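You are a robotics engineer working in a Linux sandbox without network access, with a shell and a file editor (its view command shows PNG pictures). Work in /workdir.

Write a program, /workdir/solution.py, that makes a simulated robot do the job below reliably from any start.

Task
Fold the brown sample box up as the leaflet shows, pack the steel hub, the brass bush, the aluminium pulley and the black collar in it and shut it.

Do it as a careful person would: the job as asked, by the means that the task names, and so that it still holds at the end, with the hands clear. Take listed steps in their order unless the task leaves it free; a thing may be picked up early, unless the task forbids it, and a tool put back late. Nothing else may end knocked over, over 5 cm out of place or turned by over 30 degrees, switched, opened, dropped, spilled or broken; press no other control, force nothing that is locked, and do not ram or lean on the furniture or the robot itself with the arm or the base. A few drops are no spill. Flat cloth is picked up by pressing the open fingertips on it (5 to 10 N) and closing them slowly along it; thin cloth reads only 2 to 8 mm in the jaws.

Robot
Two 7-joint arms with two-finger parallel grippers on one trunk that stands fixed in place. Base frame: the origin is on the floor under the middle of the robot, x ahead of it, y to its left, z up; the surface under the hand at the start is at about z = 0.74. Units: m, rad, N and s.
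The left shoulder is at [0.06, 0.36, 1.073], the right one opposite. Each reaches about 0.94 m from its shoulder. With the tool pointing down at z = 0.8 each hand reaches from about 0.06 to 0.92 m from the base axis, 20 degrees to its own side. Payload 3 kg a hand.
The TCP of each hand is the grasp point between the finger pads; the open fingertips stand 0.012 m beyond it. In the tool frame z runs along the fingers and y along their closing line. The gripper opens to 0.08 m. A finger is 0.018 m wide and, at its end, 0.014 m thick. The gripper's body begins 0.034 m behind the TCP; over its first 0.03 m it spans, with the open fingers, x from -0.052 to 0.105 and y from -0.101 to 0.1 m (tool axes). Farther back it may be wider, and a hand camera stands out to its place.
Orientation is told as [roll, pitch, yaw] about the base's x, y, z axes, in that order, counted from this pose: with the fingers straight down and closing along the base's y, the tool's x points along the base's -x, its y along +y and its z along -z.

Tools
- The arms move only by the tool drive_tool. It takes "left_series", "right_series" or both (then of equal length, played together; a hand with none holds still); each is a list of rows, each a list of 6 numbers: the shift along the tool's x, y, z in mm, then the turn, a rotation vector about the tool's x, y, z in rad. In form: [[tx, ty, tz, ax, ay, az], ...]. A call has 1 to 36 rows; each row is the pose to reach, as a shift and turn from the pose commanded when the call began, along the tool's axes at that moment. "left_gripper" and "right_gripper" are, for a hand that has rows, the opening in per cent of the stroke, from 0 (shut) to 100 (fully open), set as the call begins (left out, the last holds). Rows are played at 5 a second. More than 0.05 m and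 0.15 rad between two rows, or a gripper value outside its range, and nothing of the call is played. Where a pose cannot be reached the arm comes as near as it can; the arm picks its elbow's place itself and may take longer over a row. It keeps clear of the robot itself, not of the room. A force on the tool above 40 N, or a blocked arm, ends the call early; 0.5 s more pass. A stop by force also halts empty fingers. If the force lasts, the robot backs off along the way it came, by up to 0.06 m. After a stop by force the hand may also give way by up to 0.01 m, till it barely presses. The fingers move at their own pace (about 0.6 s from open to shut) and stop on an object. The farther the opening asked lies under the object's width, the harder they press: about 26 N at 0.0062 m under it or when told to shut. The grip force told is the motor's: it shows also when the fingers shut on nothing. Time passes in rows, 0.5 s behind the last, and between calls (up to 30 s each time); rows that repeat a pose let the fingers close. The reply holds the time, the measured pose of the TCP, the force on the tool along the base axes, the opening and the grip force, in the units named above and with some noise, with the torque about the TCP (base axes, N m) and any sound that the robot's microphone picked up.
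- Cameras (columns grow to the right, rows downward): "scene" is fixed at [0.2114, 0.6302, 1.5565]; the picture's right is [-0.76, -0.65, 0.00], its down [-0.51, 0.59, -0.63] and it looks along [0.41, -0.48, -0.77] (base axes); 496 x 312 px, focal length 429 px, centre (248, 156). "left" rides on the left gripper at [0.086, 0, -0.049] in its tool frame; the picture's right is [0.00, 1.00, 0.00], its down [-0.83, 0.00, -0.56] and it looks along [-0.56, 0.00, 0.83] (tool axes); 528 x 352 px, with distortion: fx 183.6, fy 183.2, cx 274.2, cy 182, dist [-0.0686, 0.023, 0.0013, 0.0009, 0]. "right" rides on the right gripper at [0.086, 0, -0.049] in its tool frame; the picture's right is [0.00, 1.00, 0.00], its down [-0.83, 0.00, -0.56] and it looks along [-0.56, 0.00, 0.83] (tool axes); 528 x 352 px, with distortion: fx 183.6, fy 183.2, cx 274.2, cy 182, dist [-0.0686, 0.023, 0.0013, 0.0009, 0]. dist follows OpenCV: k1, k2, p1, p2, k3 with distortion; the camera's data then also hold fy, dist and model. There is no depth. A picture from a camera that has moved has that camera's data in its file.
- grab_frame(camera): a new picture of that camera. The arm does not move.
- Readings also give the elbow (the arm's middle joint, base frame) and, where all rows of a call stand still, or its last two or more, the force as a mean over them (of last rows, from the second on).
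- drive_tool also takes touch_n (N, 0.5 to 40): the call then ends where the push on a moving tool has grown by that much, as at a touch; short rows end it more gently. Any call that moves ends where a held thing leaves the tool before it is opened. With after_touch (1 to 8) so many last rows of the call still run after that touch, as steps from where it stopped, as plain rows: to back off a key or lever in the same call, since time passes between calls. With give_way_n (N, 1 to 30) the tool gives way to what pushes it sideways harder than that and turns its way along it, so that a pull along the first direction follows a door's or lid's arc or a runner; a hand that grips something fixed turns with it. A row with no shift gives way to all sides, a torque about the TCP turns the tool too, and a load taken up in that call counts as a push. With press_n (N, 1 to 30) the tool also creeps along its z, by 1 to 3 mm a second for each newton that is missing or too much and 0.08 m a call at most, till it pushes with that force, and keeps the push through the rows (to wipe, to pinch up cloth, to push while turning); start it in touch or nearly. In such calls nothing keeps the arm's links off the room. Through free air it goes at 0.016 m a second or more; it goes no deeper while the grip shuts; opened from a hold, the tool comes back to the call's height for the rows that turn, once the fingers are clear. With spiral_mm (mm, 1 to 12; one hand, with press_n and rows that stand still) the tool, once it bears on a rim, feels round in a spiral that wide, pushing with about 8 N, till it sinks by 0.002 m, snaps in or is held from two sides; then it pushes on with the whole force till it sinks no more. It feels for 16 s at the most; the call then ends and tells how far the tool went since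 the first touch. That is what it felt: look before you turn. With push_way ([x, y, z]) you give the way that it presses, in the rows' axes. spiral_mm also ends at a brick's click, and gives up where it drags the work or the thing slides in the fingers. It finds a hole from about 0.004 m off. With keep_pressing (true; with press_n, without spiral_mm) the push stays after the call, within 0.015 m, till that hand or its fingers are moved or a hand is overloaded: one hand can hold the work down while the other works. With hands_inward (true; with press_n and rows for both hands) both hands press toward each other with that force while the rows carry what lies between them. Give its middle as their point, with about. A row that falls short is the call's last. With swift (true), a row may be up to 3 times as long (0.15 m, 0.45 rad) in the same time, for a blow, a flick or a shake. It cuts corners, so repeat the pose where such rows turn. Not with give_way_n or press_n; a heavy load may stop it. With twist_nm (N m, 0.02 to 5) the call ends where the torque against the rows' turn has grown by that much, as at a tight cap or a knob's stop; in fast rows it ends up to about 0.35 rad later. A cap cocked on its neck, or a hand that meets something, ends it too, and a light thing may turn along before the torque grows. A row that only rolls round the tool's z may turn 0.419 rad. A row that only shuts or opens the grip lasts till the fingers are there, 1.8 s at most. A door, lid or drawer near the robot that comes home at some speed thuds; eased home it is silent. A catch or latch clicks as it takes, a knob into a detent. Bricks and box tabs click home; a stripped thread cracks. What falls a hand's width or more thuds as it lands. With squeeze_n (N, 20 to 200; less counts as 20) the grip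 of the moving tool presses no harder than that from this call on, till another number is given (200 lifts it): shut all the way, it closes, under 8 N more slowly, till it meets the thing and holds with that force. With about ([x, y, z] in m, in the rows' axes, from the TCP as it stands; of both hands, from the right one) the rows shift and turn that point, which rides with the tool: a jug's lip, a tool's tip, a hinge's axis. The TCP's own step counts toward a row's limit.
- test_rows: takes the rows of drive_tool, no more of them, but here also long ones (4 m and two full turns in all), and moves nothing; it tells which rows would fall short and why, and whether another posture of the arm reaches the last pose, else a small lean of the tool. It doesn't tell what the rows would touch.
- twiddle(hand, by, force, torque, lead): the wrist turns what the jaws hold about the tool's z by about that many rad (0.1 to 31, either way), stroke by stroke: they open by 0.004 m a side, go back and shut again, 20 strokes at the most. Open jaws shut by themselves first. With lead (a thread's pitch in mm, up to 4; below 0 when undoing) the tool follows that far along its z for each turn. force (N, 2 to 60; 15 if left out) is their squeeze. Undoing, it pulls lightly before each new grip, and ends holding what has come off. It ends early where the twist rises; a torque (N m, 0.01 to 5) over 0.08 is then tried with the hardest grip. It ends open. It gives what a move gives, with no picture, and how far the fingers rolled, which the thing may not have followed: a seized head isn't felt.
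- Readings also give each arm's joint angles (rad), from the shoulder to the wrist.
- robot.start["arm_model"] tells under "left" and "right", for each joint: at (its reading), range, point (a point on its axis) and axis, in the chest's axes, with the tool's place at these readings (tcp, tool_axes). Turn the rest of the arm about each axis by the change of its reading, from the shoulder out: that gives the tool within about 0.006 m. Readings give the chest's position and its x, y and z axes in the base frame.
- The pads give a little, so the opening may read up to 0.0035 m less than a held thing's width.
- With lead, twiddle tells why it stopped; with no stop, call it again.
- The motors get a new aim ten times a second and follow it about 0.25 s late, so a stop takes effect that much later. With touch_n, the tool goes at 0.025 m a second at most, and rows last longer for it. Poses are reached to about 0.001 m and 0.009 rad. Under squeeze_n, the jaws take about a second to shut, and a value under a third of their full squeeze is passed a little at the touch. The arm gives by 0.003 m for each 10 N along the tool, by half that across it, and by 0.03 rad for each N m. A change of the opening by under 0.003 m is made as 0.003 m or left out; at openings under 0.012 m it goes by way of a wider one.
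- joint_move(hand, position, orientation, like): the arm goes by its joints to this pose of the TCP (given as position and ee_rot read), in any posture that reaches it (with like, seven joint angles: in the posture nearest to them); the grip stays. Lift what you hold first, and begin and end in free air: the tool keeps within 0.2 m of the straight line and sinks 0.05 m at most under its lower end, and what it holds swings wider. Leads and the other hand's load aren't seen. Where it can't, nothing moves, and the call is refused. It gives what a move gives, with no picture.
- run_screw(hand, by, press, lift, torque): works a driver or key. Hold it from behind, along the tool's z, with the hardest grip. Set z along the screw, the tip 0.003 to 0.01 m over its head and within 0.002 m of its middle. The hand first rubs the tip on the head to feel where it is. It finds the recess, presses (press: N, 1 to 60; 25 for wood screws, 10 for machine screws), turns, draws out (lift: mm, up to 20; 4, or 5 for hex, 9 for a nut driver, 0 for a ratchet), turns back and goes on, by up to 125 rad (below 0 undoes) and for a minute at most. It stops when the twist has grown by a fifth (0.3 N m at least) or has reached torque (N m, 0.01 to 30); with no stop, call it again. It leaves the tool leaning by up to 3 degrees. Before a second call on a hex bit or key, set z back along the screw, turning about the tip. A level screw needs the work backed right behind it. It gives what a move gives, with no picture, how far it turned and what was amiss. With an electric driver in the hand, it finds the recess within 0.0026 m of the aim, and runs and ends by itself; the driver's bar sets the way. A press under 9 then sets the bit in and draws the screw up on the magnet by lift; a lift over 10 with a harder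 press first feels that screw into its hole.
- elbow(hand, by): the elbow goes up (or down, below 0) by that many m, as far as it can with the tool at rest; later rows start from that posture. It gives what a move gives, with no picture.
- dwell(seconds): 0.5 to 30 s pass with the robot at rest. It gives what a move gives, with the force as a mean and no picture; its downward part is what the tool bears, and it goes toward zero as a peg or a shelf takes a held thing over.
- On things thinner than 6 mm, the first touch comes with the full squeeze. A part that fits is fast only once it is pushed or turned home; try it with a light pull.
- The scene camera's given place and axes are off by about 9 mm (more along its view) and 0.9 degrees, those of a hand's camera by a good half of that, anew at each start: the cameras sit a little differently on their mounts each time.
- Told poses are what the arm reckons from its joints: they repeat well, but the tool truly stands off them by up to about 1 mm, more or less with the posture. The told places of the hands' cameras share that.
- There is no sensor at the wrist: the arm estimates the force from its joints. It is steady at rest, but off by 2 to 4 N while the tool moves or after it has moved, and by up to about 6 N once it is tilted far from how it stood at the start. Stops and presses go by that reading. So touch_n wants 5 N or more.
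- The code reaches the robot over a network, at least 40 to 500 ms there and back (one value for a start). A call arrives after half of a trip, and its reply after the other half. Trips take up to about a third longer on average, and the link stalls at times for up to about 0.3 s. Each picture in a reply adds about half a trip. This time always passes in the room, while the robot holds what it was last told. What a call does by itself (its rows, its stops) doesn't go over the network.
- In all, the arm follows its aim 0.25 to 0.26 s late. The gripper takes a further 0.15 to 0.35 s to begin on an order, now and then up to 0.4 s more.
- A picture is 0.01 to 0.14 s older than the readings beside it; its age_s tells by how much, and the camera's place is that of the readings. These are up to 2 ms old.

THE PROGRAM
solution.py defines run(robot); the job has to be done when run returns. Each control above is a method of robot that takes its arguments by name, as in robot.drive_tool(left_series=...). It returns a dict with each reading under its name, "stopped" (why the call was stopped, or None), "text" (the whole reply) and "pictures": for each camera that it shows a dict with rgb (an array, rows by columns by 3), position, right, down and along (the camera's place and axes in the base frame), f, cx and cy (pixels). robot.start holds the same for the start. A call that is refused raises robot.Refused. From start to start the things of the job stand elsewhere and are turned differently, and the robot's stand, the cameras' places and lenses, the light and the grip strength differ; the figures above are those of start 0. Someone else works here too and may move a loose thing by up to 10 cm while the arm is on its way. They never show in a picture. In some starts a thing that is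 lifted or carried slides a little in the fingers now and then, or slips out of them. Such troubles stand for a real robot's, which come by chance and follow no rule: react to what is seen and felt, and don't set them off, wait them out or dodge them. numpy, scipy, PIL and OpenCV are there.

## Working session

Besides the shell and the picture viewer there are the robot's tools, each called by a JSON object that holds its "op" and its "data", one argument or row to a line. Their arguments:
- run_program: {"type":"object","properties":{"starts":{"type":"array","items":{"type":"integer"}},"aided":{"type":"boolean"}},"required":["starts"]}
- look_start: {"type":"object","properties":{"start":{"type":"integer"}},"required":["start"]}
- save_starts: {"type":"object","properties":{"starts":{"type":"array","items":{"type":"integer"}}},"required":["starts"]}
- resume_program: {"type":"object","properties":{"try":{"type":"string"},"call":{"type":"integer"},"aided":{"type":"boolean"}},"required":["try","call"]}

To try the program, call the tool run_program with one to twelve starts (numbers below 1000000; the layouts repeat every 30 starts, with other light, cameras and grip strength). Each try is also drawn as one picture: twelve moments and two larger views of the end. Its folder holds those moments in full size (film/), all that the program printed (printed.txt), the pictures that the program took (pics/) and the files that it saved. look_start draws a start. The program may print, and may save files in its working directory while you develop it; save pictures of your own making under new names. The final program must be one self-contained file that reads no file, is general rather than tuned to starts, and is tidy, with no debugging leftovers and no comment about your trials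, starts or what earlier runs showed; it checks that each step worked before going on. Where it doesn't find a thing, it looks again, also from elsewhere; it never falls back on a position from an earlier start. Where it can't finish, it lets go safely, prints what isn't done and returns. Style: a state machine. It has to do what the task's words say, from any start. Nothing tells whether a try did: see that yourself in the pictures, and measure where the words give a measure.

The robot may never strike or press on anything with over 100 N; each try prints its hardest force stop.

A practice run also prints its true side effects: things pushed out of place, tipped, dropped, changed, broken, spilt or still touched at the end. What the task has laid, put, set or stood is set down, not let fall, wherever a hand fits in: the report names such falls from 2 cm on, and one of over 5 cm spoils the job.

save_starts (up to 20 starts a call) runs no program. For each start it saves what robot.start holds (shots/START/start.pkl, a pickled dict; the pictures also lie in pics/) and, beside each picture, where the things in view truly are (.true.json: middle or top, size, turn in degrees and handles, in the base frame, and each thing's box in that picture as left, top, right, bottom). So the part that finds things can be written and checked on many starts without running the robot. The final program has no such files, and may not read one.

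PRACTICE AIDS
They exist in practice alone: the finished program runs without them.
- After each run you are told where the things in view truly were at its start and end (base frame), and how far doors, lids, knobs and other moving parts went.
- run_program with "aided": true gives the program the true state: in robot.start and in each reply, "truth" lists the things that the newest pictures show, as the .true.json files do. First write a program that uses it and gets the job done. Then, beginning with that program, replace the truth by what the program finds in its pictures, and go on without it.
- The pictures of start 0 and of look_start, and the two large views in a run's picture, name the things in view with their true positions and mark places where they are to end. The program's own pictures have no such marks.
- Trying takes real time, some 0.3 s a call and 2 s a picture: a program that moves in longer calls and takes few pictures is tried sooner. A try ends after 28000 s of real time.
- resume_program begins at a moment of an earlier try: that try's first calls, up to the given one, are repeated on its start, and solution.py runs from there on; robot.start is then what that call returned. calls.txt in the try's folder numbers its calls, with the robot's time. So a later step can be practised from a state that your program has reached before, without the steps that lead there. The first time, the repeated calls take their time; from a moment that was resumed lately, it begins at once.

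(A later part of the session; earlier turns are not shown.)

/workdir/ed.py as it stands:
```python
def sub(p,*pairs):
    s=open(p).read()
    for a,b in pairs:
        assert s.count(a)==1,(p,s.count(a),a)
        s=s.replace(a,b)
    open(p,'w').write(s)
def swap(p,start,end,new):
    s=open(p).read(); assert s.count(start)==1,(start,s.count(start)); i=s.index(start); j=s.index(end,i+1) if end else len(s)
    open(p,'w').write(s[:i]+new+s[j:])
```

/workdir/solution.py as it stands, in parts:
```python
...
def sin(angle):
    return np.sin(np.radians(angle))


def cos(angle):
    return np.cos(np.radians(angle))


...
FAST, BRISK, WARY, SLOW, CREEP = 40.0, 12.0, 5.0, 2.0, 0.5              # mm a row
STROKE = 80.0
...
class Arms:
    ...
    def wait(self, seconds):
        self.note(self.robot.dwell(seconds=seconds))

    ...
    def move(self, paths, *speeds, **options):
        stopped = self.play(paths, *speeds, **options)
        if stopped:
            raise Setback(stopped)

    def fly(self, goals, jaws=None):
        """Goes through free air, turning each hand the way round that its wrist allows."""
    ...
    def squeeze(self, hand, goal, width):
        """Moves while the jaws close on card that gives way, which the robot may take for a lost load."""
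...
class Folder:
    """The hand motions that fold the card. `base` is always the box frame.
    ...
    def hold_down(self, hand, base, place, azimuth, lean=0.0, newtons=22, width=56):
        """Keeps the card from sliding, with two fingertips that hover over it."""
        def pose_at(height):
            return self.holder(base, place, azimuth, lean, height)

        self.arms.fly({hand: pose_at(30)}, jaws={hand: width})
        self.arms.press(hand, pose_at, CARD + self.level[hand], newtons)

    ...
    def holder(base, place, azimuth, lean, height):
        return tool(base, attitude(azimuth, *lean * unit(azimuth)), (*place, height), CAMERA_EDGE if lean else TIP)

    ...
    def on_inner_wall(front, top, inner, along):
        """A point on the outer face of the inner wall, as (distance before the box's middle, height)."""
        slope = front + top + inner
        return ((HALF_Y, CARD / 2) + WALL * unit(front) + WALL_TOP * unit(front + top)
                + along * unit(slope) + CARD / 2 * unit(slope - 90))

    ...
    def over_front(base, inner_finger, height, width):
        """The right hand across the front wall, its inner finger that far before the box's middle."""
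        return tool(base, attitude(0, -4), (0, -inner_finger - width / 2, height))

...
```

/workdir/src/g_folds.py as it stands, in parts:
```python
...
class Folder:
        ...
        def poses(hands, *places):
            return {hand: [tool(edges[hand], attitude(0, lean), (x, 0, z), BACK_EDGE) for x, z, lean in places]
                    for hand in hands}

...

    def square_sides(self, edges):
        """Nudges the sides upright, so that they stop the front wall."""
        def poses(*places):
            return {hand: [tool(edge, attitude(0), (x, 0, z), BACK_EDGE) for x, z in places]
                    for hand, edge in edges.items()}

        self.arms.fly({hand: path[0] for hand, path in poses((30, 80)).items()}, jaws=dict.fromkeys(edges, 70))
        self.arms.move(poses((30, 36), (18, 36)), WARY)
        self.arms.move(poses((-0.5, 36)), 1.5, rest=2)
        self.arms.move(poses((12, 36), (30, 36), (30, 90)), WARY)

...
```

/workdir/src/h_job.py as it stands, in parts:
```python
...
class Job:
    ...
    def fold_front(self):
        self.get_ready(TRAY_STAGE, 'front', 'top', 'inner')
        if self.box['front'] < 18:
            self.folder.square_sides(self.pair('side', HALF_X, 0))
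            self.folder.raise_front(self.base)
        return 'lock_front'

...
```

```bash
cd /workdir; grep -v "press:\|views_from" runs/091_start13/trace.txt | cut -c1-210 | head -30; grep -n "def \(roll\|latch\|clamp\|lock\|front\)" steps.py lib.py
```

```text
# [250] == lock_front Ls88 Rs86 Lf85 Rf84 Lb84 Rb84 F30 Top29
# [253] look err(0.6,1.6,0.1) fit0.64 F30-0 Top29-8 In1+8
254 t635 roll_front:1060/fly:633 L(-0.2,161.3,99.5)F(2,-0,-0)w80 R(2.1,-200.3,113.2)F(-2,3,1)w48 |  
255 t636 hold_down:874/fly:633 L(0.1,161.3,29.9)F(-1,-1,-1)w80 el64j-0.1,0.4 |  
260 t648 lock_front:1445/roll_front:1063 R(1.8,-195.4,58.5)F(-2,1,2)w48 |  
261 t655 lock_front:1445/roll_front:1064 R(0.4,-72.1,74.0)F(-1,-3,2)w48 | Lf95 Rf95 F91 Top59 In9 B3 
262 t658 lock_front:1445/roll_front:1065 R(0.4,-65.2,55.1)F(-2,-2,5)w48 | Lf96 Rf97 Top75 In13 B-0 
263 t661 lock_front:1445/roll_front:1066 R(1.0,-62.4,40.0)F(0,-0,5)w48 | Lf90 Rf90 Top96 In14 
264 t662 roll_front:1067/squeeze:677 R(0.8,-58.8,39.6)F(-0,-4,6)w37 | Ls90 Top98 
265 t664 lock_front:1445/roll_front:1068 R(0.8,-59.0,24.9)F(-1,-2,8)w37 | Top98 In34 
266 t666 roll_front:1070/squeeze:677 R(1.3,-63.5,22.7)F(-1,2,6)w28 | In47 
267 t668 roll_front:1070/squeeze:677 R(0.9,-67.1,21.7)F(0,3,5)w21 | Top97 In60 
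268 t670 roll_front:1070/squeeze:677 R(1.3,-68.4,21.7)F(-1,6,4)w20 | F89 Top96 In63 
269 t671 roll_front:1070/squeeze:677 R(1.5,-68.5,22.0)F(0,10,2)w20 | Top95 In65 
272 t677 lock_front:1446/press_front:1075 R(1.0,-71.3,14.3)F(-0,2,-1)w41 | Top94 In61 
273 t679 press_front:1076/rise:689 L(-1.4,162.5,87.9)F(2,-1,-1)w80 R(0.5,-70.3,87.1)F(-1,2,-0)w40 | Ls88 Lf86 Rf85 F52 Top57 In37 
# [276] look err(0.8,1.4,0.3) fit0.81 F52-2
!! Setback while locking the inner wall: the front stands at 52 degrees
277 t685 run:1208/withdraw:1220 L(-1.4,262.7,169.6)F(1,-1,-1)w80 |  
278 t687 run:1208/withdraw:1220 R(0.4,-116.9,169.8)F(-1,2,-1)w80 |  
279 t689 run:1208/withdraw:1223 L(-1.4,262.8,239.6)F(1,-1,-1)w80 |  
280 t692 run:1208/withdraw:1223 R(0.3,-116.6,240.3)F(-2,0,-0)w80 |  
281 t693 run:1208/withdraw:1224 L(-30.5,326.5,300.0)F(1,-3,-2)w80 R(28.9,-181.3,299.7)F(-1,2,-0)w80 |  
!! Not done: locking the inner wall, folding the wings, folding the flap, folding the back wall up, packing the parts, shutting the lid
# [281] end Ls88 Rs86 Lf86 Rf85 Lb84 Rb84 F52 Top57 In37 clicks0 [ 182.  -152.9   10. ] [ 112.5 -310.3   10. ] [ 159.5 -254.    10. ] [  26.1 -322.9    8. ]
steps.py:215:def front_up(b):
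steps.py:228:def roll(b):
```

```bash
cd /workdir && grep -E "^27[01] " runs/091_start13/trace.txt | cut -c1-200; sed -n 228,250p steps.py; cat runs/051_start*/printed.txt | cut -c1-200 | tail -n 30; sed -n '/^def run/,$p' runs/051_start*/solution.py | head -40; for r in 080 081; do grep -E "roll_front:|press_front" runs/${r}_start13/trace.txt 2>/dev/null | cut -c1-170 | head -24; done
```

```text
270 t672 press_front:1074/press:693 R(1.5,-68.6,21.8)F(-3,2,23)w20 |  
271 t675 press_front:1074/press:695 R(1.6,-68.5,21.7)F(-4,-2,35)w19 | Top92 In68 
def roll(b):
    F=b.F; az=0
    def S(oA,z,w): return tip(F,ori(az,-4),[0,-(oA+w/2),z])
    def face(f,t,i,r=36,w=48):
        p=chain(f,t,i,r); a=f+t+i; return S(p[0]+7+7*sn(a)*abs(sn(a)),p[1]+7*abs(sn(a)*cs(a)),w)
    p=chain(50,33,1,34)
    turn(b,left=tip(F,ori(90),[0,160,80]),right=S(p[0]+34,120,48))
    Hd=hold(b,'left',F,90,0,160)
    b.air(right=S(p[0]+30,p[1],48),right_gripper=60)
    b.go(right=[face(52,33,2),face(62,40,3),face(75,50,8),face(88,58,12)],step=0.004); lg(b,'a')
    b.go(right=[face(90,65,13),face(90,75,15)],step=0.002); lg(b,'b')
    b.go(right=[S(40,45,48)],step=0.002); lg(b,'c')
    b.go(right=[S(40,38,48)],step=0.002); lg(b,'d')
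    b.go(right=[S(42,38,36)],right_gripper=45,step=0.002,hold=2); lg(b,'e')
    b.go(right=[S(42,22,36)],step=0.002); lg(b,'f')
    for w in (28,20,14,9):
        b.go(right=[S(78.1-w,20,w)],right_gripper=w/0.8,step=0.002,hold=2); lg(b,f"w{w} {b.r['right_width']} {b.r['right_finger_force']}")
    b.go(right=[S(68.5,20,9.6)],right_gripper=0,hold=3); lg(b,f"shut {b.r['right_width']} {b.r['right_finger_force']}")
    b.go(right=[S(68.5,20,9.6)],right_gripper=50,hold=3); b.go(right=S(68.5,100,9.6),left=[Hd(80)]); lg(b,'rest')
def carry(b,G,az=0):
    F=b.F
    P=lambda F,z: tip(F,ori(az),[0,-73.3,z])
    turn(b,right=P(F,70)); b.go(right=P(F,25),right_gripper=50,step=0.01)
[428.8] 0.0101 1.5 L(0.8,159.0,2.8)F[-2,0,17] R(-2.0,-73.9,10.5)F[1,6,3] | box[0.525,0.052,0.742] y-25.0 t0 F=90.5 In=119.4 Top=60.1 Lid=1.1 B=-1.4 Rf=90.0 Rb=82.9 Lb=84.0 Ls=88.0 Rs=88.0
[431.1] 0.0098 0.8 L(0.8,159.0,2.8)F[-2,0,18] R(-2.1,-73.2,9.2)F[-1,4,12] | box[0.525,0.052,0.742] y-25.0 t0 F=90.4 In=117.8 Top=61.4 Rf=89.9 Rb=82.9 Lb=84.0 Ls=88.0 Rs=88.0
[433.0] 0.0096 1.6 L(0.9,159.1,2.8)F[-1,0,18] R(-2.2,-73.1,8.5)F[-2,2,15] | box[0.525,0.052,0.742] y-25.0 t0 F=90.2 In=109.6 Top=70.0 Rf=89.8 Rb=82.9 Lb=84.0 Ls=88.4 Rs=88.4
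[434.2] 0.0101 3.4 L(0.9,159.1,2.8)F[-1,0,17] R(-2.1,-72.8,7.9)F[-2,2,20] | box[0.525,0.052,0.742] y-25.0 t0 F=89.9 In=103.6 Top=75.7 Rf=89.6 Rb=82.9 Lb=84.0 Ls=88.6 Rs=88.6
[435.5] 0.0102 3.1 L(0.9,159.1,2.8)F[-1,0,17] R(-2.1,-72.8,7.4)F[-4,0,23] | box[0.525,0.052,0.742] y-25.0 t0 F=89.6 In=98.7 Top=80.6 Rf=89.6 Rb=82.9 Lb=84.0 Ls=88.8 Rs=88.8 heard: click, click
[436.8] 0.0106 4.5 L(0.9,159.1,2.8)F[-1,0,17] R(-2.1,-72.9,7.4)F[-5,-1,28] | box[0.525,0.052,0.742] y-25.0 t0 F=89.7 In=98.4 Top=80.6 Rf=89.7 Rb=82.9 Lb=84.0 Ls=88.8 Rs=88.8
clock: 436.8
left_position: [0.5934, 0.1961, 0.7548]
left_ee_rot: [0.0, 0.0, -2.015]
left_contact_force: [-0.6, -0.3, 16.9]
left_ft_torque: [0.15, 0.29, 0.09]
left_width: 0.08
left_finger_force: 0.2
left_joint angles: [0.017, 0.632, 0.246, 2.131, -0.361, 0.419, -1.466]
left_elbow: [0.3109, 0.335, 1.2809]
right_position: [0.4917, -0.0124, 0.7594]
right_ee_rot: [-0.002, 0.068, 2.702]
right_contact_force: [-4.6, -0.7, 28.1]
right_ft_torque: [-0.06, 0.27, -0.11]
right_width: 0.0106
right_finger_force: 4.5
right_joint angles: [-0.002, 0.738, 0.63, 2.107, -0.962, 0.572, -1.349]
right_elbow: [0.322, -0.312, 1.2621]
right joints allow a turn about the tool's z of: [4.712, -2.443]
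chest position: [-0.001, -0.0002, 1.073]
chest axes: [[1.0, 0.0, 0.0009], [0.0, 1.0, 0.0001], [-0.0009, -0.0001, 1.0]]
[438.6] shut 0.0094 27.0 L(0.9,159.1,2.8)F[0,0,16] R(-2.0,-73.3,7.3)F[-5,-3,30] | box[0.525,0.052,0.742] y-25.0 t0 F=89.9 In=98.4 Top=82.2 Rf=89.6 Rb=82.9 Lb=84.0 Ls=88.9 Rs=88.9
SHORT 10 left 0.0086 0.003 1 [-0.054, 0.454, 0.333, 2.189, -0.283, 0.539, -1.524]
[441.4] rest L(-0.8,159.3,74.4)F[0,-1,0] R(-1.9,-74.2,98.6)F[-1,3,0] | box[0.525,0.053,0.742] y-25.0 t0 Top=81.7 In=97.4 F=89.5 Rf=89.6 Lb=84.0 Rb=82.9 Ls=88.9 Rs=88.9
def run(robot):
    b=Bot(robot); look(b); F=b.F
    M=b.cmd['right']
    for z in (10,15,17,19,21,23):
        b.go(right=T(p=[0,0,-z/1000])@M,step=0.0007); lg(b,f"{b.r['right_width']} {b.r['right_finger_force']}")
    print(b.r['text'])
    b.go(right=b.cmd['right'],right_gripper=0,hold=3); lg(b,f"shut {b.r['right_width']} {b.r['right_finger_force']}")
    b.go(right=T(p=[0,0,-0.008])@M,right_gripper=100,hold=3); b.go(right=T(p=[0,0,0.08])@M,left=T(p=[0,0,0.08])@b.cmd['left']); lg(b,'rest')
```

```bash
cd /workdir && cat > mk.sh <<'E'
#!/bin/bash
# ./mk.sh final | ./mk.sh dev 'OPT=..;OPT=..' [patch.py]
cd /workdir; cat src/[a-z]_*.py > solution.py
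if [ "$1" = dev ]; then cat dev.py >> solution.py; echo "TRUE_ANGLES=False;STOP=None;RESUME=None;TRIES=0;$2" >> solution.py; [ -n "$3" ] && cat $3 >> solution.py; fi
python3 -c "exec(open('solution.py').read())"
E
cat > x.py <<'E'
def roll_front(self, base, box):
    arms = self.arms
    def pushing(front, top, inner, back=0.0, up=0.0):
        slope = front + top + inner
        x, z = self.on_inner_wall(front, top, inner, 36)
        return self.over_front(base, x + 7 + 7 * sin(slope) * abs(sin(slope)) + back, z + 7 * abs(sin(slope) * cos(slope)) + up, 48)
    rest = box['front'] - 5, box['top'], box['inner']
    arms.fly({'left': self.holder(base, (0, 160), 90, 0, 100), 'right': pushing(*rest, back=20, up=55)}, jaws={'right': 48})
    self.hold_down('left', base, (0, 160), 90, newtons=18, width=STROKE)
    arms.move({'right': pushing(*rest, back=15)}, WARY)
    arms.move({'right': [pushing(*angles) for angles in (rest, (62, 40, 3), (75, 48, 8), (88, 55, 12))]}, 4.0)
    for x,z in ((37,68),(38,60),(43,53),(48,46),(52,40)):
        arms.move({'right': self.over_front(base, x, z, 48)}, SLOW)
    for x,z,w in ((53,39,38),(54,36,28),(58,30,21),(63,24,15),(68.3,20,10)):
        arms.squeeze('right', self.over_front(base, x, z, w), w)
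    arms.wait(3)
Folder.roll_front=roll_front
E
./mk.sh dev 'TRUE_ANGLES=True;TRIES=1;RESUME=("090_start13",250)' x.py
cat > tr.sh <<'E'
#!/bin/bash
# ./tr.sh RUN [from-pattern] [n]
f=$(ls -d /workdir/runs/$1*/ | head -1)trace.txt
awk -v p="${2:-.}" '$0~p && !d {d=1} d' $f | grep -v -E "hold_down:[0-9]+/(press|fly)|views_from|untwist|withdraw|raise_elbow" | sed -E 's/^([0-9]+) t[0-9]+ ([a-z_]+:[0-9]+\/)?/\1 /; s/ e[lr]-?[0-9]+j[-0-9.,]+//g; s/ +\| +$//; s/\(the readings.*//' | cut -c1-${4:-170} | head -n ${3:-60}
E
chmod +x tr.sh
```

```text
(no output)
```

{"op": "resume_program", "data": {
  "try": "090_start13",
  "call": 250,
  "aided": true
}}

```text
start 13: the program ran to its end; ended at 689 s after 29 calls; force stops 1, the hardest at 43 N; side effects: none; picture: runs/092_start13/film.png
truly, at the start (base frame, m): brown sample box middle [0.508, 0.151, 0.741], turned 0.0 degrees; steel hub middle [0.575, -0.122, 0.75], turned 137.0 degrees; brown sample box inside top [0.508, 0.153, 0.743], turned 0.0 degrees; brass bush middle [0.431, -0.043, 0.75], turned -177.0 degrees; aluminium pulley middle [0.55, -0.251, 0.75], turned -21.0 degrees; black collar middle [0.46, -0.185, 0.748], turned 71.0 degrees; brown sample box back wall middle [0.508, 0.252, 0.741], turned to -0.0 degrees (shut 90.0, open 0.0); brown sample box right back ear middle [0.618, 0.252, 0.741], turned to 0.0 degrees (shut 90.0, open 0.0); brown sample box right side middle [0.619, 0.152, 0.741], turned to 0.0 degrees (shut 90.0, open 0.0); brown sample box lid middle [0.508, 0.348, 0.741], turned to 0.0 degrees (shut 90.0, open 0.0); brown sample box right lid wing middle [0.608, 0.351, 0.741], turned to 0.0 degrees (shut 90.0, open 0.0); brown sample box left back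 ear middle [0.398, 0.251, 0.741], turned to 0.0 degrees (shut 90.0, open 0.0); brown sample box left side middle [0.398, 0.151, 0.741], turned to 0.0 degrees (shut 90.0, open 0.0); brown sample box left lid wing middle [0.407, 0.35, 0.741], turned to 0.0 degrees (shut 90.0, open 0.0); brown sample box front wall middle [0.509, 0.051, 0.741], turned to -0.0 degrees (shut 90.0, open 0.0); brown sample box right front ear middle [0.619, 0.049, 0.741], turned to -0.0 degrees (shut 90.0, open 0.0)
truly, at the end (base frame, m): brown sample box middle [0.511, 0.057, 0.742], turned -25.0 degrees; steel hub middle [0.612, -0.168, 0.75], turned 136.0 degrees; brown sample box inside top [0.512, 0.059, 0.743], turned -25.0 degrees; brass bush middle [0.484, -0.283, 0.75], turned 163.0 degrees; aluminium pulley middle [0.55, -0.251, 0.75], turned -21.0 degrees; black collar middle [0.4, -0.259, 0.748], turned 71.0 degrees; brown sample box inner wall middle [0.475, -0.02, 0.8], turned to 35.4 degrees (shut 90.0, open 0.0); brown sample box wall top middle [0.467, -0.038, 0.783], turned to 56.2 degrees (shut 90.0, open 0.0); brown sample box lid middle [0.593, 0.236, 0.742], turned to -0.1 degrees (shut 90.0, open 0.0); brown sample box front wall middle [0.473, -0.026, 0.761], turned to 51.9 degrees (shut 90.0, open 0.0); brown sample box left lid wing middle [0.503, 0.28, 0.742], turned to 0.1 degrees (shut 90.0, open 0.0); brown sample box right front ear middle [0.533, -0.036, 0.767], turned to 84.6 degrees (shut 90.0, open 0.0); brown sample box lid flap middle [0.631, 0.318, 0.742], turned to 0.0 degrees (shut 90.0, open 0.0); brown sample box left front ear middle [0.427, 0.013, 0.766], turned to 85.8 degrees (shut 90.0, open 0.0); brown sample box back wall middle [0.553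, 0.149, 0.742], turned to 0.0 degrees (shut 90.0, open 0.0); brown sample box left back ear middle [0.488, 0.151, 0.766], turned to 84.1 degrees (shut 90.0, open 0.0)
truly, parts that move: brown sample box back wall turns from 90 (shut) to 0 (open) degrees: -0 at the start, -0 to 2.5 on the way, 0 at the end; brown sample box right back ear turns from 90 (shut) to 0 (open) degrees: 0 at the start, 0 to 84.3 on the way, 84 at the end; brown sample box right side turns from 90 (shut) to 0 (open) degrees: 0 at the start, 0 to 89.4 on the way, 89.4 at the end; brown sample box lid turns from 90 (shut) to 0 (open) degrees: 0 at the start, -0.1 to 0 on the way, -0.1 at the end; brown sample box right lid wing turns from 90 (shut) to 0 (open) degrees: 0 at the start, 0 to 0.1 on the way, 0.1 at the end; brown sample box left back ear turns from 90 (shut) to 0 (open) degrees: 0 at the start, 0 to 84.4 on the way, 84.1 at the end; brown sample box left side turns from 90 (shut) to 0 (open) degrees: 0 at the start, 0 to 89.5 on the way, 89.5 at the end; brown sample box left lid wing turns from 90 (shut) to 0 (open) degrees: 0 at the start, 0 to 0.1 on the way, 0.1 at the end
[250] == lock_front Ls88 Rs86 Lf85 Rf84 Lb84 Rb84 F30 Top29
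Setback while locking the inner wall: stopped in row 2 (right hand): the force on the tool passed its limit at 43 N (the readings are from after the stop); the commanded pose is now the measured one
Not done: locking the inner wall, folding the wings, folding the flap, folding the back wall up, packing the parts, shutting the lid
[279] end Ls90 Rs89 Lf86 Rf85 Lb84 Rb84 F52 Top56 In35 clicks0 [ 186.1 -162.1   10. ] [ 118.1 -320.1   10. ] [ 164.6 -263.4   10. ] [  31.8 -333.5    8. ]
```

```bash
cd /workdir && ./tr.sh 092 . 60
```

```text
# [250] == lock_front Ls88 Rs86 Lf85 Rf84 Lb84 Rb84 F30 Top29
# [253] look err(0.6,1.6,0.1) fit0.64 F30-0 Top29-8 In1+8
254 fly:633 L(-0.5,161.0,99.9)F(2,-1,-0)w80 R(1.1,-200.4,113.1)F(-1,3,1)w48
261 roll_front:1651 R(1.2,-196.1,58.3)F(-1,1,2)w48
262 roll_front:1652 R(0.2,-72.3,73.6)F(-0,-4,3)w47 | Lf95 Rf95 F91 Top58 In9 B2 
263 roll_front:1654 R(0.5,-59.8,69.0)F(-0,-1,2)w48 | Top62 B-0 
264 roll_front:1654 R(0.6,-59.9,61.0)F(1,2,4)w48 | Lf93 Rf93 F88 Top72 In11 
265 roll_front:1654 R(0.2,-63.9,55.1)F(-0,3,4)w48 | Lf89 Rf89 F83 Top83 
266 roll_front:1654 R(0.2,-68.6,49.6)F(-1,5,7)w49 | F78 Top94 In12 
267 roll_front:1654 R(0.2,-70.2,45.4)F(-2,10,10)w49 | Top85 In28 
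268 squeeze:677 R(0.1,-67.9,43.0)F(-2,4,10)w39 | F80 Top77 In42 
269 squeeze:677 R(0.2,-65.8,37.5)F(-1,1,5)w28 | F87 Top91 In38 
270 squeeze:677 R(-0.1,-66.7,33.6)F(-0,-1,10)w22 | Lf90 Rf90 F90 Top98 In45 
271 squeeze:677 R(0.4,-68.7,30.0)F(-1,-2,18)w18 | Top97 In60 
272 squeeze:677 R(0.4,-68.7,29.8)F(-3,0,24)w17
273 wait:571
274 press:693 R(0.2,-69.6,29.8)F(-0,1,3)w17 | F89 In62  STOP stopped in row 2 (right hand): the force on the tool passed its limit at 43 N 
!! Setback while locking the inner wall: stopped in row 2 (right hand): the force on the tool passed its limit at 43 N 
!! Not done: locking the inner wall, folding the wings, folding the flap, folding the back wall up, packing the parts, shutting the lid
# [279] end Ls90 Rs89 Lf86 Rf85 Lb84 Rb84 F52 Top56 In35 clicks0 [ 186.1 -162.1   10. ] [ 118.1 -320.1   10. ] [ 164.6 -263.4   10. ] [  31.8 -333.5    8. ]
```

```bash
cd /workdir && python3 - <<'E'
from ed import *
g='src/g_folds.py'
sub(g,('''"""Nudges the sides upright, so that they stop the front wall."""''','''"""Nudges the sides to a slight outward lean, at which the ears prop the fold of the front wall."""'''),
("poses((-0.5, 36)), 1.5, rest=2)","poses((6.5, 36)), 1.5, rest=2)"),("poses((12, 36), (30, 36), (30, 90))","poses((30, 36), (30, 90))"),("def square_sides","def set_sides"))
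sub('src/h_job.py',("folder.square_sides","folder.set_sides"))
E
./mk.sh dev 'TRUE_ANGLES=True;TRIES=1;RESUME=("090_start13",222)'
```

```text
(no output)
```

{"op": "resume_program", "data": {
  "try": "090_start13",
  "call": 222,
  "aided": true
}}

```text
start 13: the program ran to its end; ended at 687 s after 59 calls; force stops 1, the hardest at 40 N; side effects: none; picture: runs/093_start13/film.png
truly, at the start (base frame, m): brown sample box middle [0.508, 0.151, 0.741], turned 0.0 degrees; steel hub middle [0.575, -0.122, 0.75], turned 137.0 degrees; brown sample box inside top [0.508, 0.153, 0.743], turned 0.0 degrees; brass bush middle [0.431, -0.043, 0.75], turned -177.0 degrees; aluminium pulley middle [0.55, -0.251, 0.75], turned -21.0 degrees; black collar middle [0.46, -0.185, 0.748], turned 71.0 degrees; brown sample box back wall middle [0.508, 0.252, 0.741], turned to -0.0 degrees (shut 90.0, open 0.0); brown sample box right back ear middle [0.618, 0.252, 0.741], turned to 0.0 degrees (shut 90.0, open 0.0); brown sample box right side middle [0.619, 0.152, 0.741], turned to 0.0 degrees (shut 90.0, open 0.0); brown sample box lid middle [0.508, 0.348, 0.741], turned to 0.0 degrees (shut 90.0, open 0.0); brown sample box right lid wing middle [0.608, 0.351, 0.741], turned to 0.0 degrees (shut 90.0, open 0.0); brown sample box left back ear middle [0.398, 0.251, 0.741], turned to 0.0 degrees (shut 90.0, open 0.0); brown sample box left side middle [0.398, 0.151, 0.741], turned to 0.0 degrees (shut 90.0, open 0.0); brown sample box left lid wing middle [0.407, 0.35, 0.741], turned to 0.0 degrees (shut 90.0, open 0.0); brown sample box front wall middle [0.509, 0.051, 0.741], turned to -0.0 degrees (shut 90.0, open 0.0); brown sample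 box right front ear middle [0.619, 0.049, 0.741], turned to -0.0 degrees (shut 90.0, open 0.0)
truly, at the end (base frame, m): brown sample box middle [0.51, 0.056, 0.742], turned -24.0 degrees; steel hub middle [0.612, -0.168, 0.75], turned 136.0 degrees; brown sample box inside top [0.51, 0.058, 0.743], turned -24.0 degrees; brass bush middle [0.484, -0.283, 0.75], turned 163.0 degrees; aluminium pulley middle [0.55, -0.251, 0.75], turned -21.0 degrees; black collar middle [0.4, -0.259, 0.748], turned 71.0 degrees; brown sample box inner wall middle [0.474, -0.021, 0.796], turned to 70.1 degrees (shut 90.0, open 0.0); brown sample box wall top middle [0.466, -0.041, 0.783], turned to 33.6 degrees (shut 90.0, open 0.0); brown sample box front wall middle [0.472, -0.027, 0.761], turned to 51.9 degrees (shut 90.0, open 0.0); brown sample box right front ear middle [0.532, -0.037, 0.767], turned to 84.6 degrees (shut 90.0, open 0.0); brown sample box lid middle [0.59, 0.235, 0.741], turned to 0.0 degrees (shut 90.0, open 0.0); brown sample box lid flap middle [0.628, 0.318, 0.742], turned to 0.2 degrees (shut 90.0, open 0.0); brown sample box left lid wing middle [0.5, 0.279, 0.742], turned to 0.1 degrees (shut 90.0, open 0.0); brown sample box left front ear middle [0.425, 0.012, 0.767], turned to 85.7 degrees (shut 90.0, open 0.0); brown sample box back wall middle [0.551, 0.148, 0.742], turned to -0.0 degrees (shut 90.0, open 0.0); brown sample box left back ear middle [0.486, 0.151, 0.766], turned to 84.2 degrees (shut 90.0, open 0.0)
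truly, parts that move: brown sample box back wall turns from 90 (shut) to 0 (open) degrees: -0 at the start, -1.4 to 6 on the way, -0 at the end; brown sample box right back ear turns from 90 (shut) to 0 (open) degrees: 0 at the start, -18.8 to 142.4 on the way, 84.1 at the end; brown sample box right side turns from 90 (shut) to 0 (open) degrees: 0 at the start, 0 to 144.5 on the way, 86.2 at the end; brown sample box lid turns from 90 (shut) to 0 (open) degrees: 0 at the start, 0 to 0.8 on the way, 0 at the end; brown sample box right lid wing turns from 90 (shut) to 0 (open) degrees: 0 at the start, 0 to 0.1 on the way, 0.1 at the end; brown sample box left back ear turns from 90 (shut) to 0 (open) degrees: 0 at the start, -25.3 to 142.2 on the way, 84.2 at the end; brown sample box left side turns from 90 (shut) to 0 (open) degrees: 0 at the start, 0 to 146.7 on the way, 87.8 at the end; brown sample box left lid wing turns from 90 (shut) to 0 (open) degrees: 0 at the start, 0 to 0.1 on the way, 0.1 at the end
[222] == fold_front Ls82 Rs82 Lf85 Rf84 Lb85 Rb84
[250] == lock_front Ls84 Rs83 Lf85 Rf84 Lb84 Rb84 F30 Top26
Setback while locking the inner wall: stopped in row 3 (right hand): the force on the tool passed its limit at 40 N (the readings are from after the stop); the commanded pose is now the measured one
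Not done: locking the inner wall, folding the wings, folding the flap, folding the back wall up, packing the parts, shutting the lid
[281] end Ls88 Rs86 Lf86 Rf85 Lb84 Rb84 F52 Top34 In70 clicks0 [ 185.7 -162.2   10. ] [ 116.5 -319.7   10. ] [ 163.4 -263.3   10. ] [  30.1 -332.5    8. ]
```

```bash
cd /workdir && ./tr.sh 093 . 150 | grep -v "feel_edge\|slide:\|fly:"
```

```text
# [222] == fold_front Ls82 Rs82 Lf85 Rf84 Lb85 Rb84
# [225] look err(0.1,0.9,0.1) fit0.82 F0+1 Top0-4 In-0-1
227 set_sides:984 L(-113.9,1.1,35.6)F(-1,-0,-0)w70 R(114.2,0.9,36.7)F(-0,0,0)w70
228 set_sides:985 L(-102.4,0.2,35.5)F(-0,-2,-0)w70 R(103.1,1.3,36.8)F(1,2,-0)w70 | Ls84 Rs83 
229 set_sides:986 L(-125.7,0.8,90.0)F(2,-1,-2)w70 R(125.9,0.6,90.5)F(-0,1,-1)w70
243 raise_front:1035 R(-0.1,-190.4,2.7)F(0,-6,5)w80 | F1 
244 raise_front:1037 R(0.4,-154.1,69.8)F(-1,-3,-1)w80 | F27 Top24 In14 
245 raise_front:1039 R(0.2,-128.7,73.3)F(-2,-3,1)w80 | Top50 In10 B4 
246 wait:571
247 raise_front:1039 R(-0.2,-107.0,73.5)F(-0,-4,1)w80 | F57 Top31 In1 B6 
248 wait:571
249 raise_front:1041 R(-0.2,-170.2,99.5)F(0,1,-1)w80 | F30 Top26 B-0 
250 rise:689 L(-1.3,160.1,87.7)F(0,-0,-1)w80
# [250] == lock_front Ls84 Rs83 Lf85 Rf84 Lb84 Rb84 F30 Top26
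# [253] look err(0.2,1.5,0.1) fit0.69 F30+1 Top26-12 In1+11
261 roll_front:1063 R(0.6,-196.8,57.4)F(-1,1,1)w48
262 roll_front:1064 R(0.4,-72.2,73.7)F(-1,-4,2)w47 | Lf104 Rf102 F92 Top58 In10 B3 
263 roll_front:1065 R(0.5,-65.3,56.0)F(-0,-4,8)w47 | In30 B-0 
264 roll_front:1066 R(0.2,-61.7,39.2)F(-1,2,5)w48 | Lf94 Rf94 F90 Top56 In60 
265 squeeze:677 R(0.1,-58.6,39.5)F(-1,-0,4)w37 | Top57 
266 roll_front:1068 R(0.4,-59.1,24.2)F(-1,-2,8)w37 | Ls86 Lf93 Rf93 In80 
267 squeeze:677 R(-0.1,-63.3,21.3)F(-1,-0,6)w28 | In92 
268 squeeze:677 R(0.2,-68.7,20.1)F(-1,1,1)w18 | Lf90 Rf90 Top58 In106  STOP stopped in row 4 (right hand): the held thing left the tool; the commanded pose is now the mea
269 squeeze:677 R(0.1,-68.2,20.2)F(-1,1,2)w20 | Lf90 Rf90 F89 Top56 
270 squeeze:677 R(0.3,-71.5,20.4)F(-1,3,-0)w13 | Top58 In115  STOP stopped in row 4 (right hand): the held thing left the tool; the commanded pose is now the measured one
271 squeeze:677 R(0.1,-71.4,20.2)F(-1,2,0)w13
272 squeeze:677 R(0.3,-73.1,20.0)F(-1,2,0)w9 | F91 Top59 In121  STOP stopped in row 3 (right hand): the held thing left the tool; the commanded pose is now the measured o
273 squeeze:677 R(0.2,-73.3,20.0)F(-1,2,0)w9
274 press:693 R(0.4,-73.1,19.9)F(-3,-5,18)w9
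275 press:695 R(0.0,-72.9,18.2)F(-3,-7,29)w9 | Top60 In119 
276 press_front:1075 R(-0.1,-60.9,10.7)F(-0,1,3)w40 | Ls88 F85 Top42 In93 B-1  STOP stopped in row 3 (right hand): the force on the tool passed its limit at 40 N 
!! Setback while locking the inner wall: stopped in row 3 (right hand): the force on the tool passed its limit at 40 N 
!! Not done: locking the inner wall, folding the wings, folding the flap, folding the back wall up, packing the parts, shutting the lid
# [281] end Ls88 Rs86 Lf86 Rf85 Lb84 Rb84 F52 Top34 In70 clicks0 [ 185.7 -162.2   10. ] [ 116.5 -319.7   10. ] [ 163.4 -263.3   10. ] [  30.1 -332.5    8. ]
```

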